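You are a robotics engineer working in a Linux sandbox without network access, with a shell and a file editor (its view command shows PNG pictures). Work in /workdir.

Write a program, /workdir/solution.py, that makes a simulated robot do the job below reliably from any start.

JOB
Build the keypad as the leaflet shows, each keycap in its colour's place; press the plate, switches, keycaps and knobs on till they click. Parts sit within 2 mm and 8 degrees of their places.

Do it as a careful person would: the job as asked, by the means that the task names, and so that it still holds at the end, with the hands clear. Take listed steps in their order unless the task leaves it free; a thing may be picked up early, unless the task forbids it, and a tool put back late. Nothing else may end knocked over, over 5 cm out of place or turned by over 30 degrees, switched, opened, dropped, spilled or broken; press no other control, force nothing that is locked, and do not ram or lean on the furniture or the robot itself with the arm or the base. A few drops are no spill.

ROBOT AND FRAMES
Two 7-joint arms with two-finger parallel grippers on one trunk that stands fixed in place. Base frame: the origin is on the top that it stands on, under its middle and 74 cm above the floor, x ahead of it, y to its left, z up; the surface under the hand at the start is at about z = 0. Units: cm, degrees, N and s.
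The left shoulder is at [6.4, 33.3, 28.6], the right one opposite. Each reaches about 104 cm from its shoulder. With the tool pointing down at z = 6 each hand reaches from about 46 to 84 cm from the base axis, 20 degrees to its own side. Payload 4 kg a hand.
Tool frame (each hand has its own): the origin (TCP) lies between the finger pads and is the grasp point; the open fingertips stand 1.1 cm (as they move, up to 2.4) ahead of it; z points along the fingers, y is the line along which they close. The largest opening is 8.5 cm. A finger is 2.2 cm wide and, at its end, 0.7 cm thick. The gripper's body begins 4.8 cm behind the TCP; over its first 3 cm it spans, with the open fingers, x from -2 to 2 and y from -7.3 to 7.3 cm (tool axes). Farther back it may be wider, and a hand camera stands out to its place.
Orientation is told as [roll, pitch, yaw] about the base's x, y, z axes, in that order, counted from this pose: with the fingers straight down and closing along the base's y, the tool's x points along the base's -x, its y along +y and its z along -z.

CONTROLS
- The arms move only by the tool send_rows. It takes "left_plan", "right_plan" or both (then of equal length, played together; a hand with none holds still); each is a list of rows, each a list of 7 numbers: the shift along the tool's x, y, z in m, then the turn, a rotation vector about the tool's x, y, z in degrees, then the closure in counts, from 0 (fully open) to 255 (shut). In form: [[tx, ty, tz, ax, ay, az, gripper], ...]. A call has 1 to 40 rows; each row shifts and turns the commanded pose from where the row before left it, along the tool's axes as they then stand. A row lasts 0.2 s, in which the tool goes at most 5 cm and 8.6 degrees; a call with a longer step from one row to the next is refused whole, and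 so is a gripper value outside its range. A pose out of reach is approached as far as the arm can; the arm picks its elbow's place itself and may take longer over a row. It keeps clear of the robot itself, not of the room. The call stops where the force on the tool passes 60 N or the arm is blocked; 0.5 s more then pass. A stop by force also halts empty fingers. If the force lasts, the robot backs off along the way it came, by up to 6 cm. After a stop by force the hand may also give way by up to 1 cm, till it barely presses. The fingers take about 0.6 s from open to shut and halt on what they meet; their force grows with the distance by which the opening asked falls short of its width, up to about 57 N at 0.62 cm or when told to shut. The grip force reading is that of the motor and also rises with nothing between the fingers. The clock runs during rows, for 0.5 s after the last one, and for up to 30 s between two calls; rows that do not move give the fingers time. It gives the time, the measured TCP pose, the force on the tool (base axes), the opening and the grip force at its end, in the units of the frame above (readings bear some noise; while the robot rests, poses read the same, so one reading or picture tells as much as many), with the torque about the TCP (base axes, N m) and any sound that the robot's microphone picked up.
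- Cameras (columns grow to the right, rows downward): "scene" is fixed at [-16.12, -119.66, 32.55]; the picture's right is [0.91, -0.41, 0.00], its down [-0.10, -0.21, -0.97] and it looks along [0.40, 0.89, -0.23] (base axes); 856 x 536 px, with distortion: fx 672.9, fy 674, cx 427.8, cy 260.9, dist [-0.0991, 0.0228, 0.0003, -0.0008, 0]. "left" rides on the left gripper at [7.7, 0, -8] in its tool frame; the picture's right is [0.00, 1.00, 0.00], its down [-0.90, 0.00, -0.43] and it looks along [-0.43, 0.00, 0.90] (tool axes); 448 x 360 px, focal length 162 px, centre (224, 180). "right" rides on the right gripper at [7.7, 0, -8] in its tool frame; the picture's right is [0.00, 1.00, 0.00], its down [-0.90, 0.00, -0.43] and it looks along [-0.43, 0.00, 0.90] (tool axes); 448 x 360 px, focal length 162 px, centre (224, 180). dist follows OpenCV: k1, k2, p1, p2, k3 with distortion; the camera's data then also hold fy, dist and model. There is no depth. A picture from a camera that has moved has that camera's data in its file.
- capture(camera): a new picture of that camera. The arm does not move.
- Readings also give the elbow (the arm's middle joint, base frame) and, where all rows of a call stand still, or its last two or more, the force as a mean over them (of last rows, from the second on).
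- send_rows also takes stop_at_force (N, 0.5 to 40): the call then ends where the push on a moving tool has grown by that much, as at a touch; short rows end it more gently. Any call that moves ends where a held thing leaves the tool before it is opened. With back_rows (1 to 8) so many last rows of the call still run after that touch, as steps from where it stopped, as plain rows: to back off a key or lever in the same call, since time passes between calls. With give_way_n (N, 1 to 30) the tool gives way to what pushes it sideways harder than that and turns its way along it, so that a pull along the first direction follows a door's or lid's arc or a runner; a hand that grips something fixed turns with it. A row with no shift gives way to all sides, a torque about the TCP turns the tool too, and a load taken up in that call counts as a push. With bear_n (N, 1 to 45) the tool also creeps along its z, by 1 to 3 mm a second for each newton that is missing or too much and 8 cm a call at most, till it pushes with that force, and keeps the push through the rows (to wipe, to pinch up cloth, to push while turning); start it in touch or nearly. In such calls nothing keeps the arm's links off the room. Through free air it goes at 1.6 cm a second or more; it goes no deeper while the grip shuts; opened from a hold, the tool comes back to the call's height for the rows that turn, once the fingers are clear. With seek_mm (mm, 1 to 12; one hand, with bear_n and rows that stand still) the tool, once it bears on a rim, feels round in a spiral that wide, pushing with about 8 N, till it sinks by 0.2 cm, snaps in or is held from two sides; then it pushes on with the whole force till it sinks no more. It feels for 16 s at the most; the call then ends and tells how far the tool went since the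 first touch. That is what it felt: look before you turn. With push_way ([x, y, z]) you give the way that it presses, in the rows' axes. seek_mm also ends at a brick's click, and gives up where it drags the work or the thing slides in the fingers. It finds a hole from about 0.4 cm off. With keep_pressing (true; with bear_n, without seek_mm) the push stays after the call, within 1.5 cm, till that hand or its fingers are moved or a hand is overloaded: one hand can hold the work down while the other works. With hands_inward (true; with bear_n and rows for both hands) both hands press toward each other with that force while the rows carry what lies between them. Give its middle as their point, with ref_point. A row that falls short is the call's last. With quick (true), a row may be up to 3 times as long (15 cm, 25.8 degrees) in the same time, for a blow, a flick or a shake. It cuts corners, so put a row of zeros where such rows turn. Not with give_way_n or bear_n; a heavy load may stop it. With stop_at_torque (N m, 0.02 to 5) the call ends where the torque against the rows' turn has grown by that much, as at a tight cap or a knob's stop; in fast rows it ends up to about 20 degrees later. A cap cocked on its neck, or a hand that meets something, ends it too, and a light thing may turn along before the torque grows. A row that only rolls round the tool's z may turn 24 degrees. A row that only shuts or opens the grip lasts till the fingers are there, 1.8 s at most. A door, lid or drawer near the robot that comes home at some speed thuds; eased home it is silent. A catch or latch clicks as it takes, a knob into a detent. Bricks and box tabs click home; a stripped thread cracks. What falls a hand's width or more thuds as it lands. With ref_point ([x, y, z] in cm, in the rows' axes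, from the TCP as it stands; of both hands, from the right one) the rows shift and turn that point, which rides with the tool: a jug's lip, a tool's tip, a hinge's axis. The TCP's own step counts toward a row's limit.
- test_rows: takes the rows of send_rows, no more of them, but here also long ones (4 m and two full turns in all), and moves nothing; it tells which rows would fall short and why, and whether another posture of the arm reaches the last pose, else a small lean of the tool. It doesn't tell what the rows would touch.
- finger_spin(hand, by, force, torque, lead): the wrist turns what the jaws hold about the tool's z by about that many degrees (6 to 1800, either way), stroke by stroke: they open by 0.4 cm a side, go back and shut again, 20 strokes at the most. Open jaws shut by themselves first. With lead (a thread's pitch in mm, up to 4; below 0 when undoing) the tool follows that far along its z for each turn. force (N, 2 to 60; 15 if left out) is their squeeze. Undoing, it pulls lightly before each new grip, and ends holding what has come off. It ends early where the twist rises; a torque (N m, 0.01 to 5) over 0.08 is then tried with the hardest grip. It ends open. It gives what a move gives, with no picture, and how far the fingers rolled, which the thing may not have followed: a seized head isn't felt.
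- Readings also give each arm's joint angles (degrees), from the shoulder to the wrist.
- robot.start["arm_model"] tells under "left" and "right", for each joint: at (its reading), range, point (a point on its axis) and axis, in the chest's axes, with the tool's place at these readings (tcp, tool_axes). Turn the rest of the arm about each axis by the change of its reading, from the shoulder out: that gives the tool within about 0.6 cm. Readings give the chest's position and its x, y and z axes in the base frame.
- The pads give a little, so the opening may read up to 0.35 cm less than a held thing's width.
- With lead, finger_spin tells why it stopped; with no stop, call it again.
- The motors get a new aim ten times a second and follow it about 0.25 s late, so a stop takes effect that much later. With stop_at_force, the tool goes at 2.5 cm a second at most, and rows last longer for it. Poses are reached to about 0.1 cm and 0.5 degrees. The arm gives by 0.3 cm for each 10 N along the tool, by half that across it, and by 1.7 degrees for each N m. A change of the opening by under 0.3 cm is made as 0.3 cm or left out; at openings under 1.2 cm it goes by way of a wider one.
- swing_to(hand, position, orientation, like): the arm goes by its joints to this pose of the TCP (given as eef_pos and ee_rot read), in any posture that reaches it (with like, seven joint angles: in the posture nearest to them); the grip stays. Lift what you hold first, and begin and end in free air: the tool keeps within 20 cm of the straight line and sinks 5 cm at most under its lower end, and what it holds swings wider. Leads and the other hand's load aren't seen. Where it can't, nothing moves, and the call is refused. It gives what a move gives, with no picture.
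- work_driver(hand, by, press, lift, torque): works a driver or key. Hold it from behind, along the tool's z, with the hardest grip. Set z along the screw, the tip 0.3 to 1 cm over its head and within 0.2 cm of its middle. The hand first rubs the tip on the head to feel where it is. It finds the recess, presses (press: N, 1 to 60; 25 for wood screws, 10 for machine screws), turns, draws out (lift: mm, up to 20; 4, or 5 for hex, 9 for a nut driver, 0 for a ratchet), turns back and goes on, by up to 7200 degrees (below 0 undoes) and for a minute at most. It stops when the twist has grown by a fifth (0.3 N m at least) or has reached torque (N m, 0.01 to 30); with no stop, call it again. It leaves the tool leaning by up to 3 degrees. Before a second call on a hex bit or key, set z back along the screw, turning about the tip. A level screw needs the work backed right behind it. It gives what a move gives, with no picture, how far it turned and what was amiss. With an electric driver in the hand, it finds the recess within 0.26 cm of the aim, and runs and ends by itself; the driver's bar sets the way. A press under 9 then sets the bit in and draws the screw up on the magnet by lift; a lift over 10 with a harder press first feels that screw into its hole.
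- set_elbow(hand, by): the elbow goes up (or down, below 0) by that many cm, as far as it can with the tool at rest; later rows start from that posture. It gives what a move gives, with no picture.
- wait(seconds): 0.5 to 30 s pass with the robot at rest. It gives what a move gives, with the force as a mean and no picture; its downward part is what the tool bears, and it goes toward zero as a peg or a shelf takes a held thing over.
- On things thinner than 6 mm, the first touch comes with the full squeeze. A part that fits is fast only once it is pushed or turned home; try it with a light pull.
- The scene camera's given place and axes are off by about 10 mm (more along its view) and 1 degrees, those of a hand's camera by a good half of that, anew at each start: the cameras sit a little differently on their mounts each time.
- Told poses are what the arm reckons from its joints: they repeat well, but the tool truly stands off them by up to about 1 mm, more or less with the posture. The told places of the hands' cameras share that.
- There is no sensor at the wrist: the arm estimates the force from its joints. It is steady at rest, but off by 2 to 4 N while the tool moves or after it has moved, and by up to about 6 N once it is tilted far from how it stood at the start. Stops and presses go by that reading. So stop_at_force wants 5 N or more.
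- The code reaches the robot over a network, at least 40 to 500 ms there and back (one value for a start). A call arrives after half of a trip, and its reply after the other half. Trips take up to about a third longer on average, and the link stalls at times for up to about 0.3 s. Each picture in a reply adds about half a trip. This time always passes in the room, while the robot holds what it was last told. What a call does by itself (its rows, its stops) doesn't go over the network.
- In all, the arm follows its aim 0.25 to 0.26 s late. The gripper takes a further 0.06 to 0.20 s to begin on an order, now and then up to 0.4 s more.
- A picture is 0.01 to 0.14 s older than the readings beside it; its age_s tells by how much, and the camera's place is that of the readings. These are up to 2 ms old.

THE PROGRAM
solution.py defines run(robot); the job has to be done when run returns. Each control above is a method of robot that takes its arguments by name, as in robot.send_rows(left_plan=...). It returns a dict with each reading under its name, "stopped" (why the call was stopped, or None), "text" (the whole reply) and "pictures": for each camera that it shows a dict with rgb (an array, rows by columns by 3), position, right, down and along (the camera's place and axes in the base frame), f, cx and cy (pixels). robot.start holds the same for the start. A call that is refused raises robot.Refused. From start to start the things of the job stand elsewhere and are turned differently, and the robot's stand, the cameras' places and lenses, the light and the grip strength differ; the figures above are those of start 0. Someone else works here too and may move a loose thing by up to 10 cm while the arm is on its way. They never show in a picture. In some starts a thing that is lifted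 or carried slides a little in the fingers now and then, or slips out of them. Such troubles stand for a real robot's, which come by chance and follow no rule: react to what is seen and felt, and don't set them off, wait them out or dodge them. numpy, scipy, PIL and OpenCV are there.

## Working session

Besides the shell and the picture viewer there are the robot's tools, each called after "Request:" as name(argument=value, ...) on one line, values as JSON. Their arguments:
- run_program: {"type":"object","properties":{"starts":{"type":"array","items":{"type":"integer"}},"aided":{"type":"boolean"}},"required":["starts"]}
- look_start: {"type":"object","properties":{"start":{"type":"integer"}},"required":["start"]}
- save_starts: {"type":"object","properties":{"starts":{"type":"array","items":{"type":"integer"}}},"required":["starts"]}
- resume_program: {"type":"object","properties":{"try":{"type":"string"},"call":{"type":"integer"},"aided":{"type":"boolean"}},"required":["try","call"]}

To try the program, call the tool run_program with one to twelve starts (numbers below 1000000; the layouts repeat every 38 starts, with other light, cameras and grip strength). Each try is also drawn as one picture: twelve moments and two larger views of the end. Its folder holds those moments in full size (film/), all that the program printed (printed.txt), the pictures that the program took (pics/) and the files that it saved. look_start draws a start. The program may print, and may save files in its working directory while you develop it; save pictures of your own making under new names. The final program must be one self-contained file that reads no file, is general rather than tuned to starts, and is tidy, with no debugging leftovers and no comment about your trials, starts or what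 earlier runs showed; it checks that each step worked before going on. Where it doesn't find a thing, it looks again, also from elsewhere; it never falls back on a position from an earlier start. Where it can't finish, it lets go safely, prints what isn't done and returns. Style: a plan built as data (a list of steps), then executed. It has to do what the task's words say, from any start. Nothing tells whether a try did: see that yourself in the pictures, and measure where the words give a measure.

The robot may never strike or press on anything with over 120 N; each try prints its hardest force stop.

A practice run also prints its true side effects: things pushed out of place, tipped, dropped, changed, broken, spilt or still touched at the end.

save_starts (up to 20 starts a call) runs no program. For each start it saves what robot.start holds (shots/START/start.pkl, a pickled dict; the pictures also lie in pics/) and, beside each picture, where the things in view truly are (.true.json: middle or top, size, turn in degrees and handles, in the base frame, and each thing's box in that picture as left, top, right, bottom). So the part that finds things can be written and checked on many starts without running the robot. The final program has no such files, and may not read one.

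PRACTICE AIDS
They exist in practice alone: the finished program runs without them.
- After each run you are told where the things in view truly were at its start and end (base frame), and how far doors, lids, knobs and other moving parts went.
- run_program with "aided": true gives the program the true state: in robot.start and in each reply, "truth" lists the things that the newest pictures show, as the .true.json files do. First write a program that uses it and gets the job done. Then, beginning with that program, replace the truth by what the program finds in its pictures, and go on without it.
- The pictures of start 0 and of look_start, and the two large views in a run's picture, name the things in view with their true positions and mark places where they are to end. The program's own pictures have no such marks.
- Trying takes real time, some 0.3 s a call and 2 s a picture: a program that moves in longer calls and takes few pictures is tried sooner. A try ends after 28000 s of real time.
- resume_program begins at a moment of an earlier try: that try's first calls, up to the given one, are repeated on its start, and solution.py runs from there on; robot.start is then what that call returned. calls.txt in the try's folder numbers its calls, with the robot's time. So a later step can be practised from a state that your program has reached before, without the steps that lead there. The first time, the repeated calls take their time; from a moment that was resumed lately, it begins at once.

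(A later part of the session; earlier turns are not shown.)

```bash
cd /workdir; cat src/70_job.py
```

```text
# ---------------------------------------------------------------- looking round

LOOKOUTS = ((25, -43), (25, -25), (25, -62), (30, -5), (20, -45))
# Each hand's views of its half of the kit, as (x, y, distance, the heading of its camera) in the kit's frame
SURVEYS = {
    "right": [(7.3, y, 20, 0) for y in (-32, -17, -2, 13)]
    + [(6.3, y, 15, yaw) for y, yaw in ((13, 90), (11, 180), (7, 270), (-11, 270), (-13, 180), (-9, 90))]
    + [(-5.7, y, 20, 90) for y in (-2, -17, -32)],
    "left": [(-5.7, y, 20, 180) for y in (41, 27, 13)]
    + [(6.3, y, 15, yaw) for y, yaw in ((10, 180), (10, 270), (13, 340), (14, 90), (13, 20))]
    + [(8.3, y, 20, 0) for y in (27, 41)]}
SLANTS = ((0, 0, 1), (-0.3, 0.35, 1), (0.2, -0.4, 1))       # from where it looks, each time that it looks again


def toward(way, yaw=None):
    """Rates views by how near they come from a direction, and with the camera toward a heading."""
    return lambda ways, stances: 1.5 * degrees_of(ways @ unit(way)) + (
        0 if yaw is None else 0.6 * degrees_of(stances[:, :, 0] @ turn(Z, yaw) @ X))


def afresh(shots, place):
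    """Rates views by how well they look down aslant on a place, from another side than shots."""
    used = [unit(shot.camera[:3, 3] - place) for shot in shots]
    return lambda ways, stances: 1.2 * np.maximum(np.abs(degrees_of(ways[:, 2]) - 37) - 8, 0) + sum(
        70 * np.exp(-(degrees_of(ways @ way) / 42) ** 2) for way in used)


def endwise(axis):
    """Rates views by how well they show either end of a thing."""
    return lambda ways, stances: 2 * np.maximum(degrees_of(np.abs(ways @ axis)), 42)


class Scout:
    """Moves the hands round the bench and finds the parts on it. One hand works while the other is parked."""

    def __init__(self, robot):
        self.sounds = []        # of parts that go home or come off
        self.hands = [Hand(robot, "right", pose((14, -68, 26), facing(0)), self.sounds),
                      Hand(robot, "left", pose((29, 17, 26), facing(90)), self.sounds)]     # the working one first
        self.bench = Bench([hand.chain.shoulder for hand in self.hands])

    def air(self, hand, without=None, parked=False):
        """The room in which a hand travels."""
        other = self.hands[hand is self.hands[0]]
        bench = self.bench
        return Room(bench.ground() + bench.things(without) + bench.blankets(without) + other.body(parked))

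    def park(self, hand):
        if hand.miss(hand.park) > 3:
            hand.travel(self.air(hand), hand.park)

    def use(self, hand):
        if hand is not self.hands[0]:
            self.hands.reverse()
        self.park(self.hands[1])

    def look(self, target, distance, cost, hands=None, part=None):
        """A picture of target by the hand that gets the best view, or None."""
        for hiding in (self.bench.clutter, []):
            blinds = Room(self.bench.blinds(part).things + hiding)
            views = [(rating + 30 * self.hands.index(hand), hand, T) for hand in hands or self.hands
                     for rating, T in itertools.islice(hand.viewpoints(
                         target, distance, cost, self.air(hand, parked=True), blinds), 6)]
            if views:
                break
        for _, hand, T in sorted(views, key=lambda view: view[0]):
            try:
                self.use(hand)
                hand.travel(self.air(hand), T)
                hand.grip(Hand.WIDE)
                return Shot(hand)
            except Refusal:
                continue
            except Bump:
                raise
            except Trouble as trouble:
                print("on the way to a view:", trouble)
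                break
        return None

    def survey(self, hand, slant):
        shots = []
        for x, y, distance, yaw in SURVEYS[hand.name]:
            with contextlib.suppress(Bump):
                cost = toward(np.add(slant, 0.015 * x * X), yaw)
                shots.append(self.look(apply(self.bench.kit, (x, y, 1)), distance, cost, [hand]))
        return [shot for shot in shots if shot]

    def find_kit(self):
        """The rough poses of the long parts."""
        for x, y in LOOKOUTS:
            shot = self.look(np.array([x, y, 0.0]), 36, toward(Z))
            poses = {kind.name: shot and spot_long_part(kind.name, shot, kind.level)
                     for kind in (CASE, CIRCUIT_BOARD, PLATE)}
            if all(T is not None for T in poses.values()):
                return poses
        raise Trouble("the kit isn't to be seen")

    def get_to_know(self):
        """Finds the kit, how the cameras sit, the leaflet and the parts. Gives the keycaps' colours in their order."""
        for hand in self.hands:
            x, y, z = hand.aim[:3, 3]
            hand.line(pose((min(x, 33), y, max(z, 26)), hand.aim[:3, :3]), 3.0)
        poses, doubt, shots = self.find_kit(), spread((1, 1, 0.04), (0.1, 0.1, 2)), []
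        for slant in SLANTS:
            sure = True
            for hand in sorted(self.hands, key=lambda hand: hand.name, reverse=True):
                self.bench.lay_out(poses)
                shots += self.survey(hand, slant)
                poses, sightings = calibrate(hand, [shot for shot in shots if shot.hand is hand], poses,
                                             dict.fromkeys(poses, doubt))
                doubt, sure = spread((0.07, 0.07, 0.04), 0.1), sure and len(sightings) >= 5
            self.bench.lay_out(poses)
            foot = self.bench.map_out(shots)
            colours = foot is not None and read_colours(shots, foot)
            if sure and colours:
                self.bench.take_stock(shots)
                return colours
        raise Trouble("the kit or the leaflet can't be made out")

    def search_round(self, place):
        """Takes stock of what lies round a place."""
        shots = []
        for x, y in ((1, 1), (-1, 1), (-1, -1), (1, -1), (0, 0)):
            shots.append(self.look(np.r_[place[:2] + 3 * np.array([x, y]), 1.5], 19, toward((0.25 * x, 0.25 * y, 1))))
        self.bench.take_stock([shot for shot in shots if shot])

    def search_all(self, slant):
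        """Takes stock of the whole bench, with the nooks at the leaflet's ends."""
        shots = [shot for hand in list(self.hands) for shot in self.survey(hand, slant)]
        for side, x in itertools.product((1, -1), (-0.4, 0)):
            nook = apply(self.bench.feet[0], (3, side * (LEAFLET_WIDTH / 2 + 1.5), 1))
            shots.append(self.look(nook, 16, toward((x, 0.15 * side, 1))))
        self.bench.take_stock([shot for shot in shots if shot])

    def sight_long(self, part, guess, doubt, shot):
        """What a picture tells of a long part that may be hidden in places, or None."""
        hiding = Room([solid for other in self.bench.built() + self.bench.loose
                       if other.kind and other.kind is not part.kind and other.place[2] > guess[2, 3] - 0.1
                       for solid in other.solids(0.05)])
        eye = shot.camera[:3, 3]
        sighting = sight_rims(shot, part.kind.name, guess, doubt, lambda points: hiding.hides(eye, points, 0))
        return sighting if sighting.match > 0.5 else None

    def sight_keypad(self, shot, near=None):
        """The keypad's pose, as the topmost of its long parts shows in a picture."""
        top = self.bench.topmost()
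        guess = (self.bench.keypad if near is None else near) @ top.pose
        for doubt in (spread((0.15, 0.15, 0.04), (0.1, 0.2, 0.5)), spread((0.5, 0.5, 0.04), (0.1, 0.2, 1.5))):
            sighting = shot and self.sight_long(top, guess, doubt, shot)
            self.bench.astray = not sighting
            if sighting:
                T = fuse([sighting], guess, doubt) @ inverse(top.pose)
                self.bench.follow_keypad(T)
                return T
        raise Trouble("the keypad isn't where it should be")

    def find_keypad(self):
        """Looks for the keypad from high above, and then from near."""
        top, shot = self.bench.topmost(), self.look(self.bench.keypad[:3, 3], 34, toward(Z))
        T = shot and spot_long_part(top.kind.name, shot, CASE.level + top.place[2])
        if T is not None and np.linalg.norm((T - self.bench.keypad)[:2, 3]) > 0.7:
            with contextlib.suppress(Trouble):
                return self.sight_keypad(self.look(T[:3, 3], 18, toward(Z)), T @ inverse(top.pose))
        return self.sight_keypad(self.look(apply(self.bench.keypad, 2.5 * Z), 18, toward(Z)))

    def guesses(self, part):
        """Where a long part may lie: where it was, then where views from high above show it."""
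        yield part.pose
        for aside in (0, 10, -10):
            shot = self.look(part.place + aside * Y + self.hands[0].chance.normal(0, 2, 3), 34, toward(Z), part=part)
            T = shot and spot_long_part(part.kind.name, shot, 2.0)
            if T is not None:
                yield T

    def inspect_long(self, part):
        """The pose of a long part, as two new pictures show it."""
        fits = []
        for guess in self.guesses(part):
            shots = [self.look(apply(guess, (0, y, 0.5)), 16, toward(Z), part=part) for y in (4, -4)]
            fits.append(locate(part.kind.name, [shot for shot in shots if shot], guess))
            if fits[-1][0] > 0.75:
                break
        match, T = max(fits, key=lambda fit: fit[0])
        if match < 0.5:
            raise Trouble(f"the {part.kind.name} isn't to be seen")
        return T

    def inspect_small(self, part):
        """The small part at a place, as new pictures from near show it, or None."""
        room, shots, found = self.bench.blinds(part), [], None
        for _ in range(3):
            shot = self.look(part.place, 12, afresh(shots, part.place), self.hands[:1] if shots else None, part)
            for earlier in shots if shot else ():
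                colours = {part.colour, main_hue([earlier, shot], part.place)} - {None}
                options = [(SWITCH, None), (KNOB, None)] + [(KEYCAP, colour) for colour in sorted(colours)]
                found = found or recognise(options, part.place, [earlier, shot], room, 6, part.kind)
            shots += [shot] if shot else []
            if found:
                break
        if found and found.kind is KNOB:
            if not socket_end(found.pose, shots):
                shots += filter(None, [self.look(found.place, 12, endwise(found.pose[:3, 2]), part=part)])
            if socket_end(found.pose, shots) < 0:
                found.pose = found.pose @ pose(R=turn(X, 180))
        return found

    def inspect(self, part):
        """Looks closely at a loose part and corrects what is known of it. Tells whether it is there."""
        if part.long:
            part.pose = self.inspect_long(part)
            return True
        found = self.inspect_small(part)
        if found:
            part.kind, part.colour, part.pose = found.kind, found.colour, self.bench.settled(found.kind, found.pose)
            return True
        self.bench.loose.remove(part)
        if part.kind:
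            self.search_round(part.place)
        return False


# ---------------------------------------------------------------- the job

@dataclass
class Step:
    """One part, and its place along the keypad."""
    kind: object
    along: float = 0.0
    colour: str = None

    @property
    def home(self):
        return pose((0, self.along, HOLDS[self.kind].home))

    def __str__(self):
        return " ".join(filter(None, (self.colour, self.kind.name, f"at {self.along:+.1f}" * bool(self.along))))


def leaflet_steps(colours):
    """The plan: the parts in the leaflet's order, with the keycaps' colours from left to right."""
    return ([Step(CIRCUIT_BOARD), Step(PLATE)] + [Step(SWITCH, y) for y in KEYS]
            + [Step(KEYCAP, y, colour) for y, colour in zip(KEYS, colours)] + [Step(KNOB, y) for y in SHAFTS])


class Builder(Scout):
    """Fits the parts."""

    ATTEMPTS = 12       # of moves for one part

    def __init__(self, robot):
        super().__init__(robot)
        self.steps = leaflet_steps([None] * len(KEYS))      # what is still to do
        self.held = None        # the part in the working hand, and the move that took it
        self.chosen = None      # the part that it works on
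        self.slants = []        # the searches of the whole bench that are left for this step
        self.ruled_out = []     # what was looked at for this step, and is something else

    @property
    def clicked(self):
        """Whether the chosen part has been heard to go home."""
        return self.sounds[-1:] in (["snap"], ["click"])

    def above(self, hand, T):
        return hover(T, hand.opening, Room(self.bench.blankets(self.held and self.held[0])), hand.load)

    def surplus(self, part):
        """Whether more such parts are known than are needed, so that one of them must be something else."""
        return sum(alike(part, other) for other in self.bench.loose) > sum(alike(part, step) for step in self.steps)

    def suitable(self, step):
        """Yields the parts for a step, each just looked at. Where it knows none, it searches for them."""
        home, seen = (self.bench.keypad @ step.home)[:3, 3], []
        while len(seen) < 30:
            parts = [part for part in self.bench.loose if part not in seen + self.ruled_out
                     and (alike(part, step) or not step.kind.long and self.surplus(part))]
            if parts:
                part = min(parts, key=lambda part: (
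                    not alike(part, step), part.colour != step.colour, part.kind is None,
                    np.linalg.norm(part.place - home) > 2.5, len(part.failures) > 1, part.tilt > 40, -part.place[1]))
                seen.append(part)
                if self.inspect(part) and alike(part, step):
                    yield part
                else:
                    self.ruled_out.append(part)
            elif self.slants and not any(alike(part, step) for part in self.bench.loose):
                self.search_all(self.slants.pop(0))
                self.ruled_out, seen = [], []
            else:
                break

    def sits(self, part, step):
        """Whether a part lies in its seat, so low that only a press is missing."""
        home = self.bench.keypad @ step.home
        if part.long:
            ends = apply(inverse(home) @ part.pose, [10 * Y, -10 * Y])
            return np.abs(np.abs(ends[:, :2]) - 10 * Y[:2]).max() < 0.3 and ends[:, 2].max() < 0.45
        off = difference(part.kind.symmetric(part.pose, home), home)
        return (np.linalg.norm(off[:2]) < 0.3 and off[2] < HOLDS[part.kind].caught + 0.15
                and np.degrees(np.linalg.norm(off[3:])) < 18)

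    def measure(self, part, guess, doubt, shot, shifts=(0,), least=2.2):
        """The pose of a part near a guess, in one picture. It may also stand higher by one of the shifts."""
        if part.long:
            sightings = [self.sight_long(part, shifted(guess, shift * Z), doubt, shot) for shift in shifts]
            if any(sightings):
                return fuse([max(filter(None, sightings), key=lambda s: s.match)], guess, doubt)
        else:
            room = self.bench.blinds(part)
            fits = [refine(part.kind, part.colour, [shot], guess, doubt, room, shifted(guess, shift * Z))
                    for shift in shifts]
            fit = max(fits, key=lambda fit: fit.score + 0.3 * (fit is fits[0]))
            if fit.score > least:
                return fit.pose
        raise Trouble(f"the {part.kind.name} isn't where it should be")

    def confirm(self, part, shot):
        """Refines the pose of a part from right over it, unless what stands beside it hides it from there."""
        doubt = spread((0.12, 0.12, 0.03), (0.3, 0.3, 0.5) if part.long else (1, 1, 2.5))
        try:
            seen = self.measure(part, part.pose, doubt, shot)
        except Trouble:
            if Room(self.bench.clutter).hides(shot.camera[:3, 3], apply(part.pose, part.kind.points), 0).any():
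                return
            raise
        if apart(seen, part.pose)[0] > 0.35:
            raise Trouble(f"the {part.kind.name} has moved")
        part.pose = seen

    def take(self, part, move):
        hand, name = move.hand, part.kind.name
        self.use(hand)
        part.pose, part.presses = move.start, 0
        T = part.pose @ move.grip
        part.failures.append(T)
        hand.grip(move.opening)
        hand.travel(self.air(hand), self.above(hand, T), T)
        self.confirm(part, Shot(hand))
        T = part.pose @ move.grip
        hand.reach(self.above(hand, T), 0.1)
        if hand.feel(T, 8, 0.3):
            if hand.miss(T) > 0.25:
                raise Trouble(f"the fingers meet something by the {name}")
        elif hand.miss(T) > 0.1:
            hand.reach(T, 0.1)
        grip = inverse(part.pose) @ hand.pose
        if not hand.pinch(move.width, move.hold.width):
            raise Trouble(f"the fingers miss the {name}")
        grip[:3, 3] -= grip[:3, 1] * (grip[:3, 1] @ (grip[:3, 3] - move.grip[:3, 3]))      # they have centred it
        self.held, move.grip = (part, move), grip
        hand.load = apply(inverse(grip), part.kind.points)
        hand.line(self.above(hand, shifted(hand.aim, 0.3 * Z)), 1.0)

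    def let_go(self, hand):
        """Opens the fingers and lifts them clear."""
        hand.grip(hand.opening + 0.85)
        self.held, hand.load = None, NOTHING
        hand.line(self.above(hand, hand.aim), 1.0)

    def lay_down(self, part, move, goal):
        hand, T = move.hand, goal @ move.grip
        hand.travel(self.air(hand, part), self.above(hand, T), T)
        hand.feel(T, 6, 0.3)
        self.let_go(hand)

    def aim_at_seat(self, part, move, seat):
        """Holds a part beside the keypad and measures both in one picture. Gives the part's pose at home."""
        hand, T = move.hand, self.bench.keypad @ seat @ move.grip
        over, aside = self.above(hand, T), self.bench.keypad[:3, 0] * (6.0 if part.long else 4.5)
        try:
            hand.travel(self.air(hand, part), hand.chain.within(shifted(over, aside)), over, T)
        except Refusal:
            hand.travel(self.air(hand, part), hand.chain.within(shifted(over, -aside)), over, T)
        shot, axes, guess = Shot(hand), np.kron(np.eye(2), hand.pose[:3, :3]), hand.pose @ inverse(move.grip)
        play = (spread((0.2, 0.05, 0.1), (2, 3, 0.3)) if part.long else
                spread((0.05, 0.03, 0.05), (3 if part.kind is SWITCH else 1.5, 3, 1)))
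        doubt = axes @ play @ axes.T + spread((0, 0, 0.13), 0)        # a part that slides, slides down
        part.pose = self.measure(part, guess, doubt, shot, (0, -0.3, 0.25), 1.2)
        if part.kind is KNOB:
            part.pose = KNOB.symmetric(part.pose, guess)
        move.grip = inverse(part.pose) @ hand.pose
        hand.load = apply(inverse(move.grip), part.kind.points)
        return self.sight_keypad(shot) @ seat

    def insert(self, part, move):
        """Sets a held part into its seat. Where it misses, it feels for the seat, or aims anew."""
        hand, hold, seat = move.hand, move.hold, inverse(self.bench.keypad) @ move.goal

        def caught():
            return (hand.pose @ inverse(move.grip))[2, 3] - home[2, 3] <= hold.caught or self.clicked

        for feeling in hold.tries:
            home = self.aim_at_seat(part, move, seat)
            T = home @ move.grip
            hand.line(self.above(hand, T))
            hand.reach(shifted(T, Z * (hold.caught + 0.65)), 0.06)
            hand.feel(shifted(T, -0.05 * Z), 6, 0.12)
            if feeling and not caught():
                hand.bear(10, seek_mm=3)
                hand.ease()
            if caught():
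                part.pose = shifted(home, Z * 0.2 * (part.kind in (SWITCH, PLATE)))
                return
            hand.line(self.above(hand, hand.aim), 1.0)
        raise Trouble(f"the {part.kind.name} doesn't go in")

    def press(self, hand, sideways, slide):
        """Presses down, harder each time, until a part clicks.

        It gives up once the arm's give has turned so much of the force sideways, or the fingers have slid so far.
        """
        before, heights = hand.force, []
        for force in (10, 16, 21, 26, 32, 38, 45):
            if self.clicked or hand.bear(force):
                break
            heights.append(hand.pose[2, 3])
            if np.linalg.norm((hand.force - before)[:2]) > sideways or heights[0] - heights[-1] > slide:
                break
        hand.ease()

    def press_with_fingertips(self, part, step):
        """The nearer arm is the stiffer one and does the hard pressing; a switch is light enough for either."""
        home = self.bench.keypad @ step.home
        planner = Planner(self.bench, self.hands, part, home)
        top = apply(home, Z * (part.kind.points[:, 2].max() + max(part.place[2] - home[2, 3], 0.1)))
        overlap = 0.25 if part.kind is SWITCH else (0.0, -0.12, 0.12)[part.presses % 3]
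        near, far = sorted(self.hands, key=lambda hand: np.linalg.norm(top - hand.chain.shoulder))
        for hand in list(self.hands) if part.kind is SWITCH else (near, far):
            T = planner.fingertip_pose(hand, top, overlap)
            if T is not None:
                self.use(hand)
                hand.grip(0)
                hand.travel(self.air(hand), self.above(hand, T), T)
                hand.reach(shifted(T, 0.7 * Z), 0.08)
                hand.feel(shifted(T, -0.4 * Z), 6, 0.15)
                self.press(hand, 20 if hand is near else 7, 0.35)
                hand.line(self.above(hand, hand.aim), 1.0)
                if self.clicked or hand is near:
                    break

    def mount(self, part, move, step):
        """Takes a part to its seat and lets it go, a keycap or knob after as hard a press as the grip bears."""
        hand = move.hand
        self.insert(part, move)
        if part.kind in (KEYCAP, KNOB) and not self.clicked:
            hand.grip(move.width - 0.6)
            self.press(hand, 6, 0.17)
        self.let_go(hand)
        if self.clicked:
            return
        hand.grip(max(hand.opening, 4.0))
        shot = Shot(hand)
        if part.long:
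            part.pose = self.measure(part, part.pose, spread((0.1, 0.1, 0.25), (2, 2, 0.5)), shot)
        else:
            self.sight_keypad(shot)
            part.pose = self.measure(part, part.pose, spread(0.1, 5), shot)
        if not self.sits(part, step):
            raise Trouble(f"the {part.kind.name} doesn't sit right")

    def dislodge(self, planner):
        """Pushes a small part that no good grasp gets at out into the open. Tells whether there was a way to."""
        part, shove = planner.part, None if planner.part.long else planner.shove()
        if shove:
            hand, T, shift = shove
            part.failures.clear()
            self.use(hand)
            hand.grip(0)
            hand.travel(self.air(hand), self.above(hand, T), T)
            if not hand.feel(T, 6, 0.3) or hand.miss(T) < 0.25:
                hand.feel(shifted(T, shift), 7, 0.3)
                part.pose = shifted(part.pose, (hand.pose - T)[:3, 3] * (0.95, 0.95, 0))
            hand.line(self.above(hand, hand.aim), 1.0)
        return bool(shove)

    def put_back(self, part, move):
        """Lays a held part where it lay; failing that, it sets it down where the hand is."""
        hand = move.hand
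        try:
            hand.line(self.above(hand, shifted(hand.aim, 0.3 * Z)), 1.0)
            self.lay_down(part, move, move.start)
            part.pose = move.start
        except Trouble:
            if self.held and hand.holds:
                hand.feel(shifted(hand.aim, -Z * apply(hand.aim, hand.load)[:, 2].min()), 6, 0.3)

    def recover(self):
        """Gets the working hand clear and empty."""
        hand = self.hands[0]
        hand.ease()
        if self.held and not self.clicked:
            part, move = self.held
            hand.send([hand.aim])
            if hand.holds:
                self.put_back(part, move)
            if self.held:
                part.pose = pose(np.r_[(hand.pose @ inverse(move.grip))[:2, 3], move.start[2, 3]], move.start[:3, :3])
        tips = apply(hand.pose, finger_points(round(hand.opening, 1)))
        if self.held or Room(self.bench.blankets()).gap(tips) < 0.3:
            self.let_go(hand)

    def advance(self, step):
        """Makes one move toward a step. Tells whether the chosen part is then fitted."""
        blocked = []
        if self.bench.astray:
            self.find_keypad()
        for part in self.suitable(step):
            self.chosen = part
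            if part.presses > 2 or not self.sits(part, step):
                planner = Planner(self.bench, self.hands, part, self.bench.keypad @ step.home)
                move = planner.first_move(part.pose)
                if move is None:
                    blocked.append(planner)
                    part.failures.clear()
                    continue
                awkward = part.failures or Room(self.bench.stand()).gap(part.place, 3.0) < 3.0
                if move.hold is ANYHOW and awkward and self.dislodge(planner):
                    return False
                self.take(part, move)
                if move.rest is not None:
                    self.lay_down(part, move, move.goal)
                    part.pose = move.rest
                    part.failures.clear()
                    return False
                self.mount(part, move, step)
            if part.kind is not CIRCUIT_BOARD and not self.clicked:
                self.press_with_fingertips(part, step)
                if not self.clicked:
                    part.presses += 1
                    raise Trouble(f"the {part.kind.name} doesn't click")
            return True
        if any(self.dislodge(planner) for planner in blocked):
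            return False
        raise Trouble(f"no hand gets at the {step.kind.name}" if blocked else f"the {step.kind.name} isn't to be found")

    def fit(self, step):
        """Does a step, or raises Trouble."""
        self.chosen, self.slants, self.ruled_out = None, list(SLANTS), []
        self.sounds.clear()
        for _ in range(self.ATTEMPTS):
            try:
                done = self.advance(step)
            except Trouble as trouble:
                print(f"{step}: {trouble}")
                self.bench.astray |= isinstance(trouble, Bump)
                with contextlib.suppress(Trouble):
                    self.recover()
                done = self.clicked
            if done and self.chosen:
                self.bench.loose.remove(self.chosen)
                self.bench.fitted.append(Part(step.kind, step.colour, step.home))
                return
        raise Trouble(f"the {step} can't be fitted")

    def execute(self, steps):
        self.steps = list(steps)
        while self.steps:
            self.fit(self.steps[0])
            del self.steps[0]

    def withdraw(self):
        """Lets go and takes both hands clear of the work."""
        with contextlib.suppress(Trouble):
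            self.recover()
        for hand in self.hands:
            with contextlib.suppress(Trouble):
                self.park(hand)


def run(robot):
    builder = Builder(robot)
    try:
        plan = leaflet_steps(builder.get_to_know())
        builder.execute(plan)
    except Trouble as trouble:
        print(trouble)
    finally:
        builder.withdraw()
        print("not done: " + ", ".join(map(str, builder.steps)) if builder.steps else "the keypad is built")
```

```bash
cd /workdir; cat src/00_head.py src/50_bench.py
```

```text
"""Builds the keypad of the leaflet with two arms and their hand cameras.

Lengths are in cm, angles in degrees, poses are 4 x 4 matrices in the base frame.
"""
import contextlib
import functools
import itertools
import re
from dataclasses import dataclass, field

import cv2
import numpy as np
from scipy import ndimage
from scipy.spatial.transform import Rotation


class Trouble(Exception):
    """A step can't be done the way it was begun."""


class Refusal(Trouble):
    """A move can't be made; nothing has moved."""


class Bump(Trouble):
    """The arm has met something on its way."""


# ---------------------------------------------------------------- what lies on the bench

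# The kit's frame lies on the bench under the middle of the case, with x toward the leaflet and y along the case.
BOARD = ((-5.7, -32, 0), (13.3, 32, 1))
FIXTURES = ([((8, y - 0.5, 1), (11.2, y + 0.5, 2.2)) for y in (-18.9, -6.3, 6.3, 18.9)]
            + [((x - 0.5, 15.8, 1), (x + 0.5, 28.4, 1.45)) for x in (-2.8, 2.8)]
            + [((a * x, b * y, 1), (a * 3, b * 11.5, 1.7))
               for a in (1, -1) for b in (1, -1) for x, y in ((2.4, 9.2), (0.9, 10.9))])
RESTS = ((9.6, 12.6, 2.2), (9.6, -12.6, 2.2))       # of the circuit board and the plate, on the fixtures
LEAFLET_WIDTH, LEAFLET_SLOPE, LEAFLET_LEAN = 42.0, 32.0, 33.0
CLUTTER = 9.0           # nothing else near the kit is taller
CELL = 0.25


class Slab:
    """The shape of a long part, as boxes. level is the height of its underside as the kit is laid out."""

    long = True

    def __init__(self, name, level, blocks):
        self.name, self.level, self.blocks = name, level, blocks
        self.points = np.vstack([skin(low, high, 0.8) for low, high in blocks])

    def solids(self, T, slack=0.0):
        return [Box(T, np.subtract(low, slack), np.add(high, slack)) for low, high in self.blocks]


CASE = Slab("case", 1.0, [((-2.3, -10.8, 0), (2.3, 10.8, CASE_HEIGHT))] + [
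    ((-0.2, y - 0.2, 0), (0.2, y + 0.2, 1.8)) for y in PINS])
CIRCUIT_BOARD = Slab("circuit board", 2.2, [((-2.3, -10.7, 0), (2.3, 10.7, BOARD_HEIGHT))] + [
    ((-half, y - half, 0), (half, y + half, top)) for y in SHAFTS for half, top in ((0.65, 0.85), (0.36, 2.6))])
PLATE = Slab("plate", 2.2, [((-2.3, -10.8, 0), (2.3, 10.8, PLATE_HEIGHT))])


def level_grid(frame, low, high, height):
    """Points on a level plane, a CELL apart (x by y by 3)."""
    x, y = np.meshgrid(*(np.arange(a, b, CELL) for a, b in zip(low, high)), indexing="ij")
    return apply(frame, np.stack([x, y, np.full_like(x, height)], -1))


def disc(radius):
    ticks = np.arange(-int(radius / CELL), int(radius / CELL) + 1) * CELL
    return np.hypot(*np.meshgrid(ticks, ticks)) <= radius


def mean_in(image, shape):
    return cv2.filter2D(np.float32(image), -1, np.float32(shape) / shape.sum(), borderType=cv2.BORDER_CONSTANT)


def spot_long_part(name, shot, height):
    """A rough pose of a long part that a picture from above shows, or None."""
    points = level_grid(np.eye(4), shot.camera[:2, 3] - 36, shot.camera[:2, 3] + 36, height + 0.5)
    _, white, black, *hues = np.moveaxis(shot.tints, 2, 0)
    looks = {"circuit board": hues[list(HUES).index("green")], "plate": white * ramp(shot.light, -0.35, -0.1),
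             "case": (white + black) * ramp(shot.light, 0.0, -0.3)}[name]
    seen = shot.sees(points)
    image = np.float32(seen * sample(np.float32(looks), shot.project(points)))
    offsets = np.stack(np.meshgrid(*[np.arange(-52, 53) * CELL] * 2, indexing="ij"), -1)
    best, found = 0.3, None
    for yaw in range(-90, 90, 3):
        across, along = np.moveaxis(np.abs(offsets @ turn(Z, yaw)[:2, :2]), 2, 0)
        beyond = np.maximum(across - 2.25, along - 10.75)
        inside, around = (beyond < 0) & ((beyond > -1) | (name == "circuit board")), (beyond > 0) & (beyond < 1)
        score = cv2.filter2D(image, -1, np.float32(inside / inside.sum() - around / around.sum()))
        if score.max() > best:
            place = points[np.unravel_index(score.argmax(), score.shape)]
            best, found = score.max(), pose(np.r_[place[:2], height], turn(Z, yaw))
    return found


def outline_mask(shot, solids, slack=2):
    """1 where a picture shows these solids."""
    mask = np.zeros(shot.free.shape, np.uint8)
    for solid in solids:
        ahead = apply(inverse(shot.camera), solid.corners)
        pairs = [(a, b) for a in ahead for b in ahead if a[2] >= 1 > b[2]]
        ahead = np.array([a for a in ahead if a[2] >= 1] + [a + (b - a) * (a[2] - 1) / (a[2] - b[2]) for a, b in pairs])
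        if len(ahead):
            pixels = shot.project(apply(shot.camera, ahead))
            cv2.fillConvexPoly(mask, cv2.convexHull(np.round(pixels).astype(np.int32)), 1)
    return cv2.dilate(mask, np.ones((2 * slack + 1,) * 2, np.uint8))


class Carving:
    """What the pictures show at each point over the bench: wood through it, or something of which tint."""

    LEVELS = np.array([0.4, 0.9, 1.4, 1.9, 2.4, 2.9, 3.5, 4.5, 6.0, 7.5])
    LOW, HIGH = np.array([-19.0, -47.0]), np.array([24.0, 47.0])

    def __init__(self, kit, shots, solids, board, leaflet):
        """solids are the kit's grey things, board is the green one."""
        self.kit = kit
        self.points = np.array([level_grid(kit, self.LOW, self.HIGH, level) for level in self.LEVELS])
        self.sums = np.zeros(self.points.shape[:3] + (len(TINTS),), np.float32)
        base = Room([Box(kit, *BOARD)])
        for shot in shots:
            image = shot.tints * (shot.free * (1 - outline_mask(shot, leaflet)))[..., None]
            grey, green = 1 - outline_mask(shot, solids), 1 - outline_mask(shot, board)
            for tint in ("white", "black", "yellow"):
                image[..., TINTS.index(tint)] *= grey * green
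            image[..., TINTS.index("green")] *= green
            for level, points, sums in zip(self.LEVELS, self.points, self.sums):
                depth = apply(inverse(shot.camera), points)[..., 2]
                weight = (depth > 3) * np.minimum(1, (22 / np.linalg.norm(points - shot.camera[:3, 3], axis=2)) ** 2)
                if level < BOARD[1][2]:
                    weight *= ~base.hides(shot.camera[:3, 3], points.reshape(-1, 3), 0).reshape(weight.shape)
                sums += sample(image, shot.project(points)) * np.float32(weight)[..., None]
        self.wood, self.stuff = self.sums[..., 0], self.sums[..., 1:].sum(3)
        self.full = (self.stuff + 0.1 > 2 * self.wood) & (self.wood < 1.0)
        beside = Room([Box(kit, BOARD[0], (*BOARD[1][:2], 9)), *leaflet]).distance(self.points[1]) > 0.3
        core = ndimage.binary_opening(self.full[1] & beside, disc(1.6))
        self.bulky = ndimage.binary_dilation(core, disc(0.75)) & self.full[:2].any(0) & beside

    def lumps(self):
        """The small things: the middle of each, and how much of it has each tint."""
        share = self.sums[:7, ..., 1:] / (self.stuff + 2 * self.wood + 0.25)[:7, ..., None]
        inside = np.array([mean_in(layer, disc(0.55)) for layer in share])
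        around = np.array([mean_in(layer.sum(2), disc(2.0) & ~np.pad(disc(1.5), 2)) for layer in share])
        firm = ndimage.uniform_filter1d(inside.sum(3) - 0.7 * around, 2, 0, mode="constant")
        firm[:, ndimage.binary_dilation(self.bulky, disc(0.5))] = 0
        found = []
        while firm.max() > 0.45:
            index = np.unravel_index(firm.argmax(), firm.shape)
            place = self.points[index] - 0.25 * Z
            found.append((place, dict(zip(TINTS[1:], inside[index] / inside[index].sum()))))
            firm[:, np.linalg.norm(self.points[0, ..., :2] - place[:2], axis=2) < 1.6] = 0
        return found

    def leaflet_foot(self):
        """The frame in the middle of the leaflet's lower edge, or None."""
        share = self.stuff[2] / (self.stuff[2] + 2 * self.wood[2] + 0.1)
        behind = apply(inverse(self.kit), self.points[2])[..., 0] >= BOARD[1][0]
        offsets = np.stack(np.meshgrid(np.arange(-14, 15) * CELL, np.arange(-92, 93) * CELL, indexing="ij"), -1)
        best, found = 0.4, None
        for yaw in range(-4, 5):
            x, y = np.moveaxis(offsets @ turn(Z, yaw)[:2, :2], 2, 0)
            y = np.abs(y) - LEAFLET_WIDTH / 2
            front = np.clip(x / CELL, -1, 1) * ramp(np.abs(x), 1.25, 1.0) * (y < 0)
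            ends = -np.clip(y / CELL, -1, 1) * ramp(np.abs(y), 1.75, 1.5) * ramp(np.abs(x - 1.6), 1.6, 1.35)
            score = behind * sum(cv2.filter2D(share, -1, np.float32(k / np.abs(k).sum())) for k in (front, ends))
            if score.max() > best:
                place = self.points[2][np.unravel_index(score.argmax(), score.shape)]
                best, found = score.max(), pose(place * (1, 1, 0), self.kit[:3, :3] @ turn(Z, yaw))
        return found

    def clutter(self):
        """Whatever else stands round the kit, or may stand where no picture shows the bench."""
        full = np.logical_and.accumulate(np.r_[[self.bulky], self.full[1:]], 0)
        tops = np.r_[0, self.LEVELS[1:], CLUTTER][full.sum(0)]
        return Heap(self.kit @ pose(np.r_[self.LOW, 0]), ndimage.grey_opening(tops, footprint=disc(0.5)))


class Heap:
    """An obstacle that is given by its height over each CELL."""

    def __init__(self, frame, tops):
        self.pose, self.steps = frame, np.array([CELL, CELL, 2 * CELL])
        free = tops[..., None] <= np.arange(0, CLUTTER + 2, 2 * CELL)
        self.field = np.float32(ndimage.distance_transform_edt(free, self.steps) - CELL / 2
                                - ndimage.distance_transform_edt(~free, self.steps))
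        self.corners = apply(frame, corners((0, 0, 0), np.r_[np.array(tops.shape) * CELL, CLUTTER]))

    def distance(self, points):
        local = (points - self.pose[:3, 3]) @ self.pose[:3, :3]
        index = np.clip(np.round(local / self.steps).astype(int), 0, np.array(self.field.shape) - 1)
        return np.maximum(self.field[tuple(index.T)], local[:, 2] - CLUTTER)

    def entry(self, eye, rays):
        lengths = np.arange(2, 24, 1.0)
        inside = (self.distance((eye + lengths[:, None, None] * rays).reshape(-1, 3)) < -0.3).reshape(len(lengths), -1)
        return np.where(inside.any(0), lengths[inside.argmax(0)], np.inf)


def read_colours(shots, foot):
    """The keycaps' colours from left to right, as the leaflet's rows of six patches show them, or None."""
    sheet = foot @ pose(R=turn(Y, LEAFLET_LEAN - 90))
    points = level_grid(sheet, (0, -LEAFLET_WIDTH / 2), (LEAFLET_SLOPE, LEAFLET_WIDTH / 2), 0)
    votes = {}
    for shot in shots:
        image = sample(shot.tints, shot.project(points)) * shot.sees(points)[..., None]
        patches = []
        for hue in HUES:
            _, _, stats, middles = cv2.connectedComponentsWithStats(np.uint8(image[..., TINTS.index(hue)] > 0.5))
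            patches.append(middles[1:][(stats[1:, 4] >= 5) & (stats[1:, 4] < 80)] * CELL)
        for seed in patches[0] if all(len(middles) for middles in patches) else ():
            row = np.array([middles[np.linalg.norm(middles - seed, axis=1).argmin()] for middles in patches])
            order = np.argsort(-row[:, 0])
            steps = np.diff(row[order], axis=0)
            if np.abs(steps - steps.mean(0)).max() < 0.3 * abs(steps.mean(0)[0]):
                colours = tuple(np.array(list(HUES))[order].tolist())
                votes[colours] = votes.get(colours, 0) + 1
    best = max(votes, key=votes.get, default=None)
    return best if best and votes[best] >= max(2, 0.7 * sum(votes.values())) else None


@dataclass(eq=False)
class Part:
    """A part of the keypad, or with no kind a lump that wasn't recognised."""
    kind: object
    colour: str
    pose: np.ndarray
    failures: list = field(default_factory=list)        # the tool's poses in grasps that came to nothing
    presses: int = 0                                    # how often it was pressed in its seat without a click

    @property
    def place(self):
        return self.pose[:3, 3]

    @property
    def long(self):
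        return bool(self.kind) and self.kind.long

    @property
    def tilt(self):
        return angle(self.pose[:3, 2], Z)

    def solids(self, slack=0.0):
        if self.kind:
            return self.kind.solids(self.pose, slack)
        return [Box(self.pose, (-0.9, -0.9, -1), (0.9, 0.9, 0.6), 0.9)]


def alike(a, b):
    return (a.kind, a.colour) == (b.kind, b.colour)


def best_shots(shots, point, room, count):
    """The nearest pictures that show a point and what is round it, from different sides."""
    round_it = point + np.vstack([np.eye(3), -np.eye(3)[:2]]) * 0.8
    ways = {shot: shot.camera[:3, 3] - point for shot in shots
            if shot.sees(round_it).all() and not room.hides(shot.camera[:3, 3], round_it[2:3], 0.3).any()}
    chosen = []
    while ways and len(chosen) < count:
        shot = min(ways, key=lambda s: np.linalg.norm(ways[s]) * (1 + sum(
            np.exp(-(angle(ways[s], other.camera[:3, 3] - point) / 20) ** 2) for other in chosen)))
        chosen.append(shot)
        del ways[shot]
    return chosen


def main_hue(shots, place):
    """The hue of which the pictures show the most round a place, or None if they show little of any."""
    points = place + skin((-0.5, -0.5, 0), (0.5, 0.5, 0.3), 0.25)
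    shares = np.mean([sample(shot.tints, shot.project(points)).mean(0)[-len(HUES):] for shot in shots], 0)
    return list(HUES)[shares.argmax()] if shares.max() > 0.2 else None


def recognise(options, place, shots, room, tries, likely=None):
    """The part that the pictures show at a place, of the kinds and colours that it may have, or None."""
    fits = [(search(kind, colour, shots, place, room, tries)[0], kind, colour) for kind, colour in options if shots]
    parts = [(fit.score + 0.3 * (kind is likely), Part(kind, colour, fit.pose))
             for fit, kind, colour in fits if fit.convincing]
    return max(parts, key=lambda rated: rated[0])[1] if parts else None


def around(frame, low, high, top, far=150):
    """Four boxes round a rectangle."""
    return [Box(frame, (*a, 0), (*b, top)) for a, b in (
        ((-far, -far), (low[0], far)), ((high[0], -far), (far, far)),
        ((-far, -far), (far, low[1])), ((-far, high[1]), (far, far)))]


class Bench:
    """What is known of the things on the bench."""

    LYING = 3.0         # no small part that lies about is taller
    FOOT = 4.75         # the radius of an arm's foot

    def __init__(self, shoulders):
        self.top = Box(np.eye(4), (-100, -150, -10), (100, 150, 0))
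        self.shoulders = shoulders
        self.others = [Box(np.eye(4), (x, -150, 0), (100, 150, top)) for x, top in ((-100, 21), (45, 60))]
        self.kit = self.keypad = None   # keypad is the pose of the case
        self.astray = False             # whether the keypad has been missed there
        self.board, self.fixtures, self.clutter = [], [], []
        self.feet = []                  # the frame at the leaflet's foot, or the outermost places that it may have
        self.loose = []                 # the parts that lie about
        self.fitted = []                # the parts of the keypad, with their poses in its frame

    def stand(self, more=0.0):
        """The robot's fixed parts, taken so much wider; not so the arms' feet, which fingertips may come close to."""
        wide = Hand.LINK + more
        columns = [Box(pose(shoulder * (1, 1, 0)), (-radius, -radius, low), (radius, radius, high), radius)
                   for shoulder in self.shoulders
                   for radius, low, high in ((self.FOOT, 0, 2.5), (wide, 2.5, shoulder[2] + 3 + wide / 2))]
        return columns + [Box(np.eye(4), (-13, -6.5 - more, 0), (7.5 + more, 6.5 + more, 13 + more)),
                          rod(12 * Z, 80 * Z - 16 * X, 2.5 + more)]

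    def leaflet(self, slack=0.0):
        """The wedge on which the leaflet stands."""
        half = LEAFLET_WIDTH / 2 + slack
        return [box for foot in self.feet for box in (
            Box(foot @ pose(R=turn(Y, LEAFLET_LEAN)), (-slack, -half, 0), (10, half, LEAFLET_SLOPE + slack)),
            Box(foot, (10, -half, 0), (20, half, 15)))]

    def set_kit(self):
        """Puts the kit's board under the keypad."""
        self.kit = pose(self.keypad[:3, 3] * (1, 1, 0), turn(Z, heading(self.keypad[:3, 0])))
        self.board, self.fixtures = [Box(self.kit, *BOARD)], [Box(self.kit, *box) for box in FIXTURES]

    def lay_out(self, poses):
        """Takes the poses of the long parts. What stands round the kit stays unknown."""
        self.keypad = poses[CASE.name]
        self.set_kit()
        self.fitted = [Part(CASE, None, np.eye(4))]
        self.loose = [Part(kind, None, poses[kind.name]) for kind in (CIRCUIT_BOARD, PLATE)]
        self.feet = [self.kit @ pose((BOARD[1][0] - 0.2, y, 0)) for y in (-7.5, 7.5)]
        self.others = [Box(self.kit, (Carving.HIGH[0], -150, 0), (100, 150, 60)), *around(self.kit, *BOARD, CLUTTER)]

    def follow_keypad(self, T):
        """Takes a new pose of the keypad. If that lies beyond its stops, the board has slid with all that is on it."""
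        self.keypad, old = pose(np.r_[T[:2, 3], CASE.level], turn(Z, heading(T[:3, 0]))), self.kit
        if np.linalg.norm((T - old)[:2, 3]) > 0.6:
            self.set_kit()
            for part in self.loose:
                if part.place[2] > BOARD[1][2] + 0.3:
                    part.pose = self.kit @ inverse(old) @ part.pose

    def carve(self, shots, hidden):
        parts = self.built() + [part for part in self.loose if part.long]
        grey = [solid for part in parts if part.kind in (CASE, PLATE) for solid in part.solids()]
        green = [solid for part in parts if part.kind is CIRCUIT_BOARD for solid in part.solids()]
        small = [solid for part in parts if not part.long for solid in part.solids()]
        return Carving(self.kit, shots, self.fixtures + grey, green, hidden + small)

    def map_out(self, shots):
        """Finds the leaflet and what else stands round the kit. Gives the frame at the leaflet's foot, or None."""
        foot = self.carve(shots, []).leaflet_foot()
        if foot is not None:
            self.feet = [foot]
            self.clutter = [self.carve(shots, self.leaflet(0.3)).clutter()]
            self.others[1:] = self.clutter + around(self.kit, Carving.LOW, Carving.HIGH, CLUTTER)
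        return foot

    def take_stock(self, shots):
        """Adds the small parts that the pictures show and that aren't known yet."""
        room, stand, leaflet = self.blinds(), Room(self.stand()), Room(self.leaflet())
        self.loose = [part for part in self.loose if part.kind or not best_shots(shots, part.place, room, 1)]
        for place, shares in self.carve(shots, leaflet.things).lumps():
            if stand.gap(place) < 0.6 or room.gap(place) < -0.2 or self.nearest(place) < 1.2:
                continue
            colour = max(HUES, key=shares.get)
            options = [(KEYCAP, colour)] if shares[colour] > 0.3 else []
            if shares[colour] < 0.6 or colour == "red":
                options += [(SWITCH, None), (KNOB, None)]
            part = recognise(options, place - 0.2 * Z, best_shots(shots, place, room, 4), room, 3)
            if part and self.nearest(part.place) > 1.4 and room.gap(apply(part.pose, part.kind.points)) < 0.45:
                self.loose.append(part)
            elif self.nearest(place) > 2.2 and min(leaflet.gap(place), stand.gap(place)) > 1.3:
                self.loose.append(Part(None, colour if shares[colour] > 0.3 else None, pose(place)))

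    def nearest(self, place):
        """How far the nearest known small part lies from a place."""
        return min((np.linalg.norm((part.place - place)[:2]) for part in self.loose if not part.long),
                   default=np.inf)

    def topmost(self):
        """The last long part of the keypad."""
        return [part for part in self.fitted if part.long][-1]

    def built(self):
        return [Part(part.kind, part.colour, self.keypad @ part.pose) for part in self.fitted]

    def ground(self, sunk=0.0):
        return [Box(shifted(box.pose, -sunk * Z), -box.half, box.half) for box in [self.top] + self.board]

    def things(self, without=None, slack=0.0):
        """All that rises from the bench and the kit's board."""
        return (self.stand(Hand.BERTH + 1.5 * slack) + self.others + self.fixtures + self.leaflet(0.3)
                + [solid for part in self.built() for solid in part.solids()]
                + [solid for part in self.loose if part is not without for solid in part.solids(slack)])

    def blinds(self, without=None):
        """What is known to hide a part."""
        parts = [part for part in self.built() + self.loose if part.kind and part is not without]
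        return Room(self.ground() + self.stand() + self.fixtures + self.leaflet()
                    + [solid for part in parts for solid in part.solids()])

    def blankets(self, without=None):
        """Covers over all that may lie about and over the keypad, for the hands to travel above."""
        covers = [Box(np.eye(4), (-100, -150, 0), (100, 150, self.LYING))]
        if self.fitted:
            top = max(part.place[2] + part.kind.points[:, 2].max() for part in self.fitted)
            covers.append(Box(self.keypad, (-2.4, -10.9, 0), (2.4, 10.9, top)))
        for part in self.loose:
            if part.kind and not part.long and part is not without:
                points = apply(part.pose, part.kind.points)
                if points[:, 2].max() > self.LYING:
                    covers.append(Box(np.eye(4), points.min(0) * (1, 1, 0) - 0.3, points.max(0) + (0.3, 0.3, 0)))
        return covers

    def settled(self, kind, T):
        """A pose found in pictures, set right on the bench or the kit's board where it lies on one of them."""
        if angle(T[:3, 2], Z) < 7 and min(abs(T[2, 3] + kind.low - level) for level in (0, BOARD[1][2])) < 0.3:
            T = pose(T[:3, 3], turn(Z, heading(T[:3, 0])))
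        gaps = apply(T, kind.points)[:, 2].min() - np.array([0, BOARD[1][2]])
        gap = gaps[np.abs(gaps).argmin()]
        return shifted(T, -gap * Z) if abs(gap) < 0.3 else T

    def spots(self, without):
        """The freest places on the kit's board, for laying a part down."""
        places = level_grid(self.kit, np.add(BOARD[0][:2], 2.5), np.subtract(BOARD[1][:2], 2.5), BOARD[1][2])
        places = places[::2, ::2].reshape(-1, 3)
        others = Room(self.things(without))
        free = np.minimum(others.distance(places + 0.4 * Z, 4.0), others.distance(places + 5 * Z, 8.0) / 2)
        spots = []
        while free.max() > 2.0 and len(spots) < 14:
            spots.append(places[free.argmax()])
            free[np.linalg.norm(places - spots[-1], axis=1) < 4] = 0
        return spots
```

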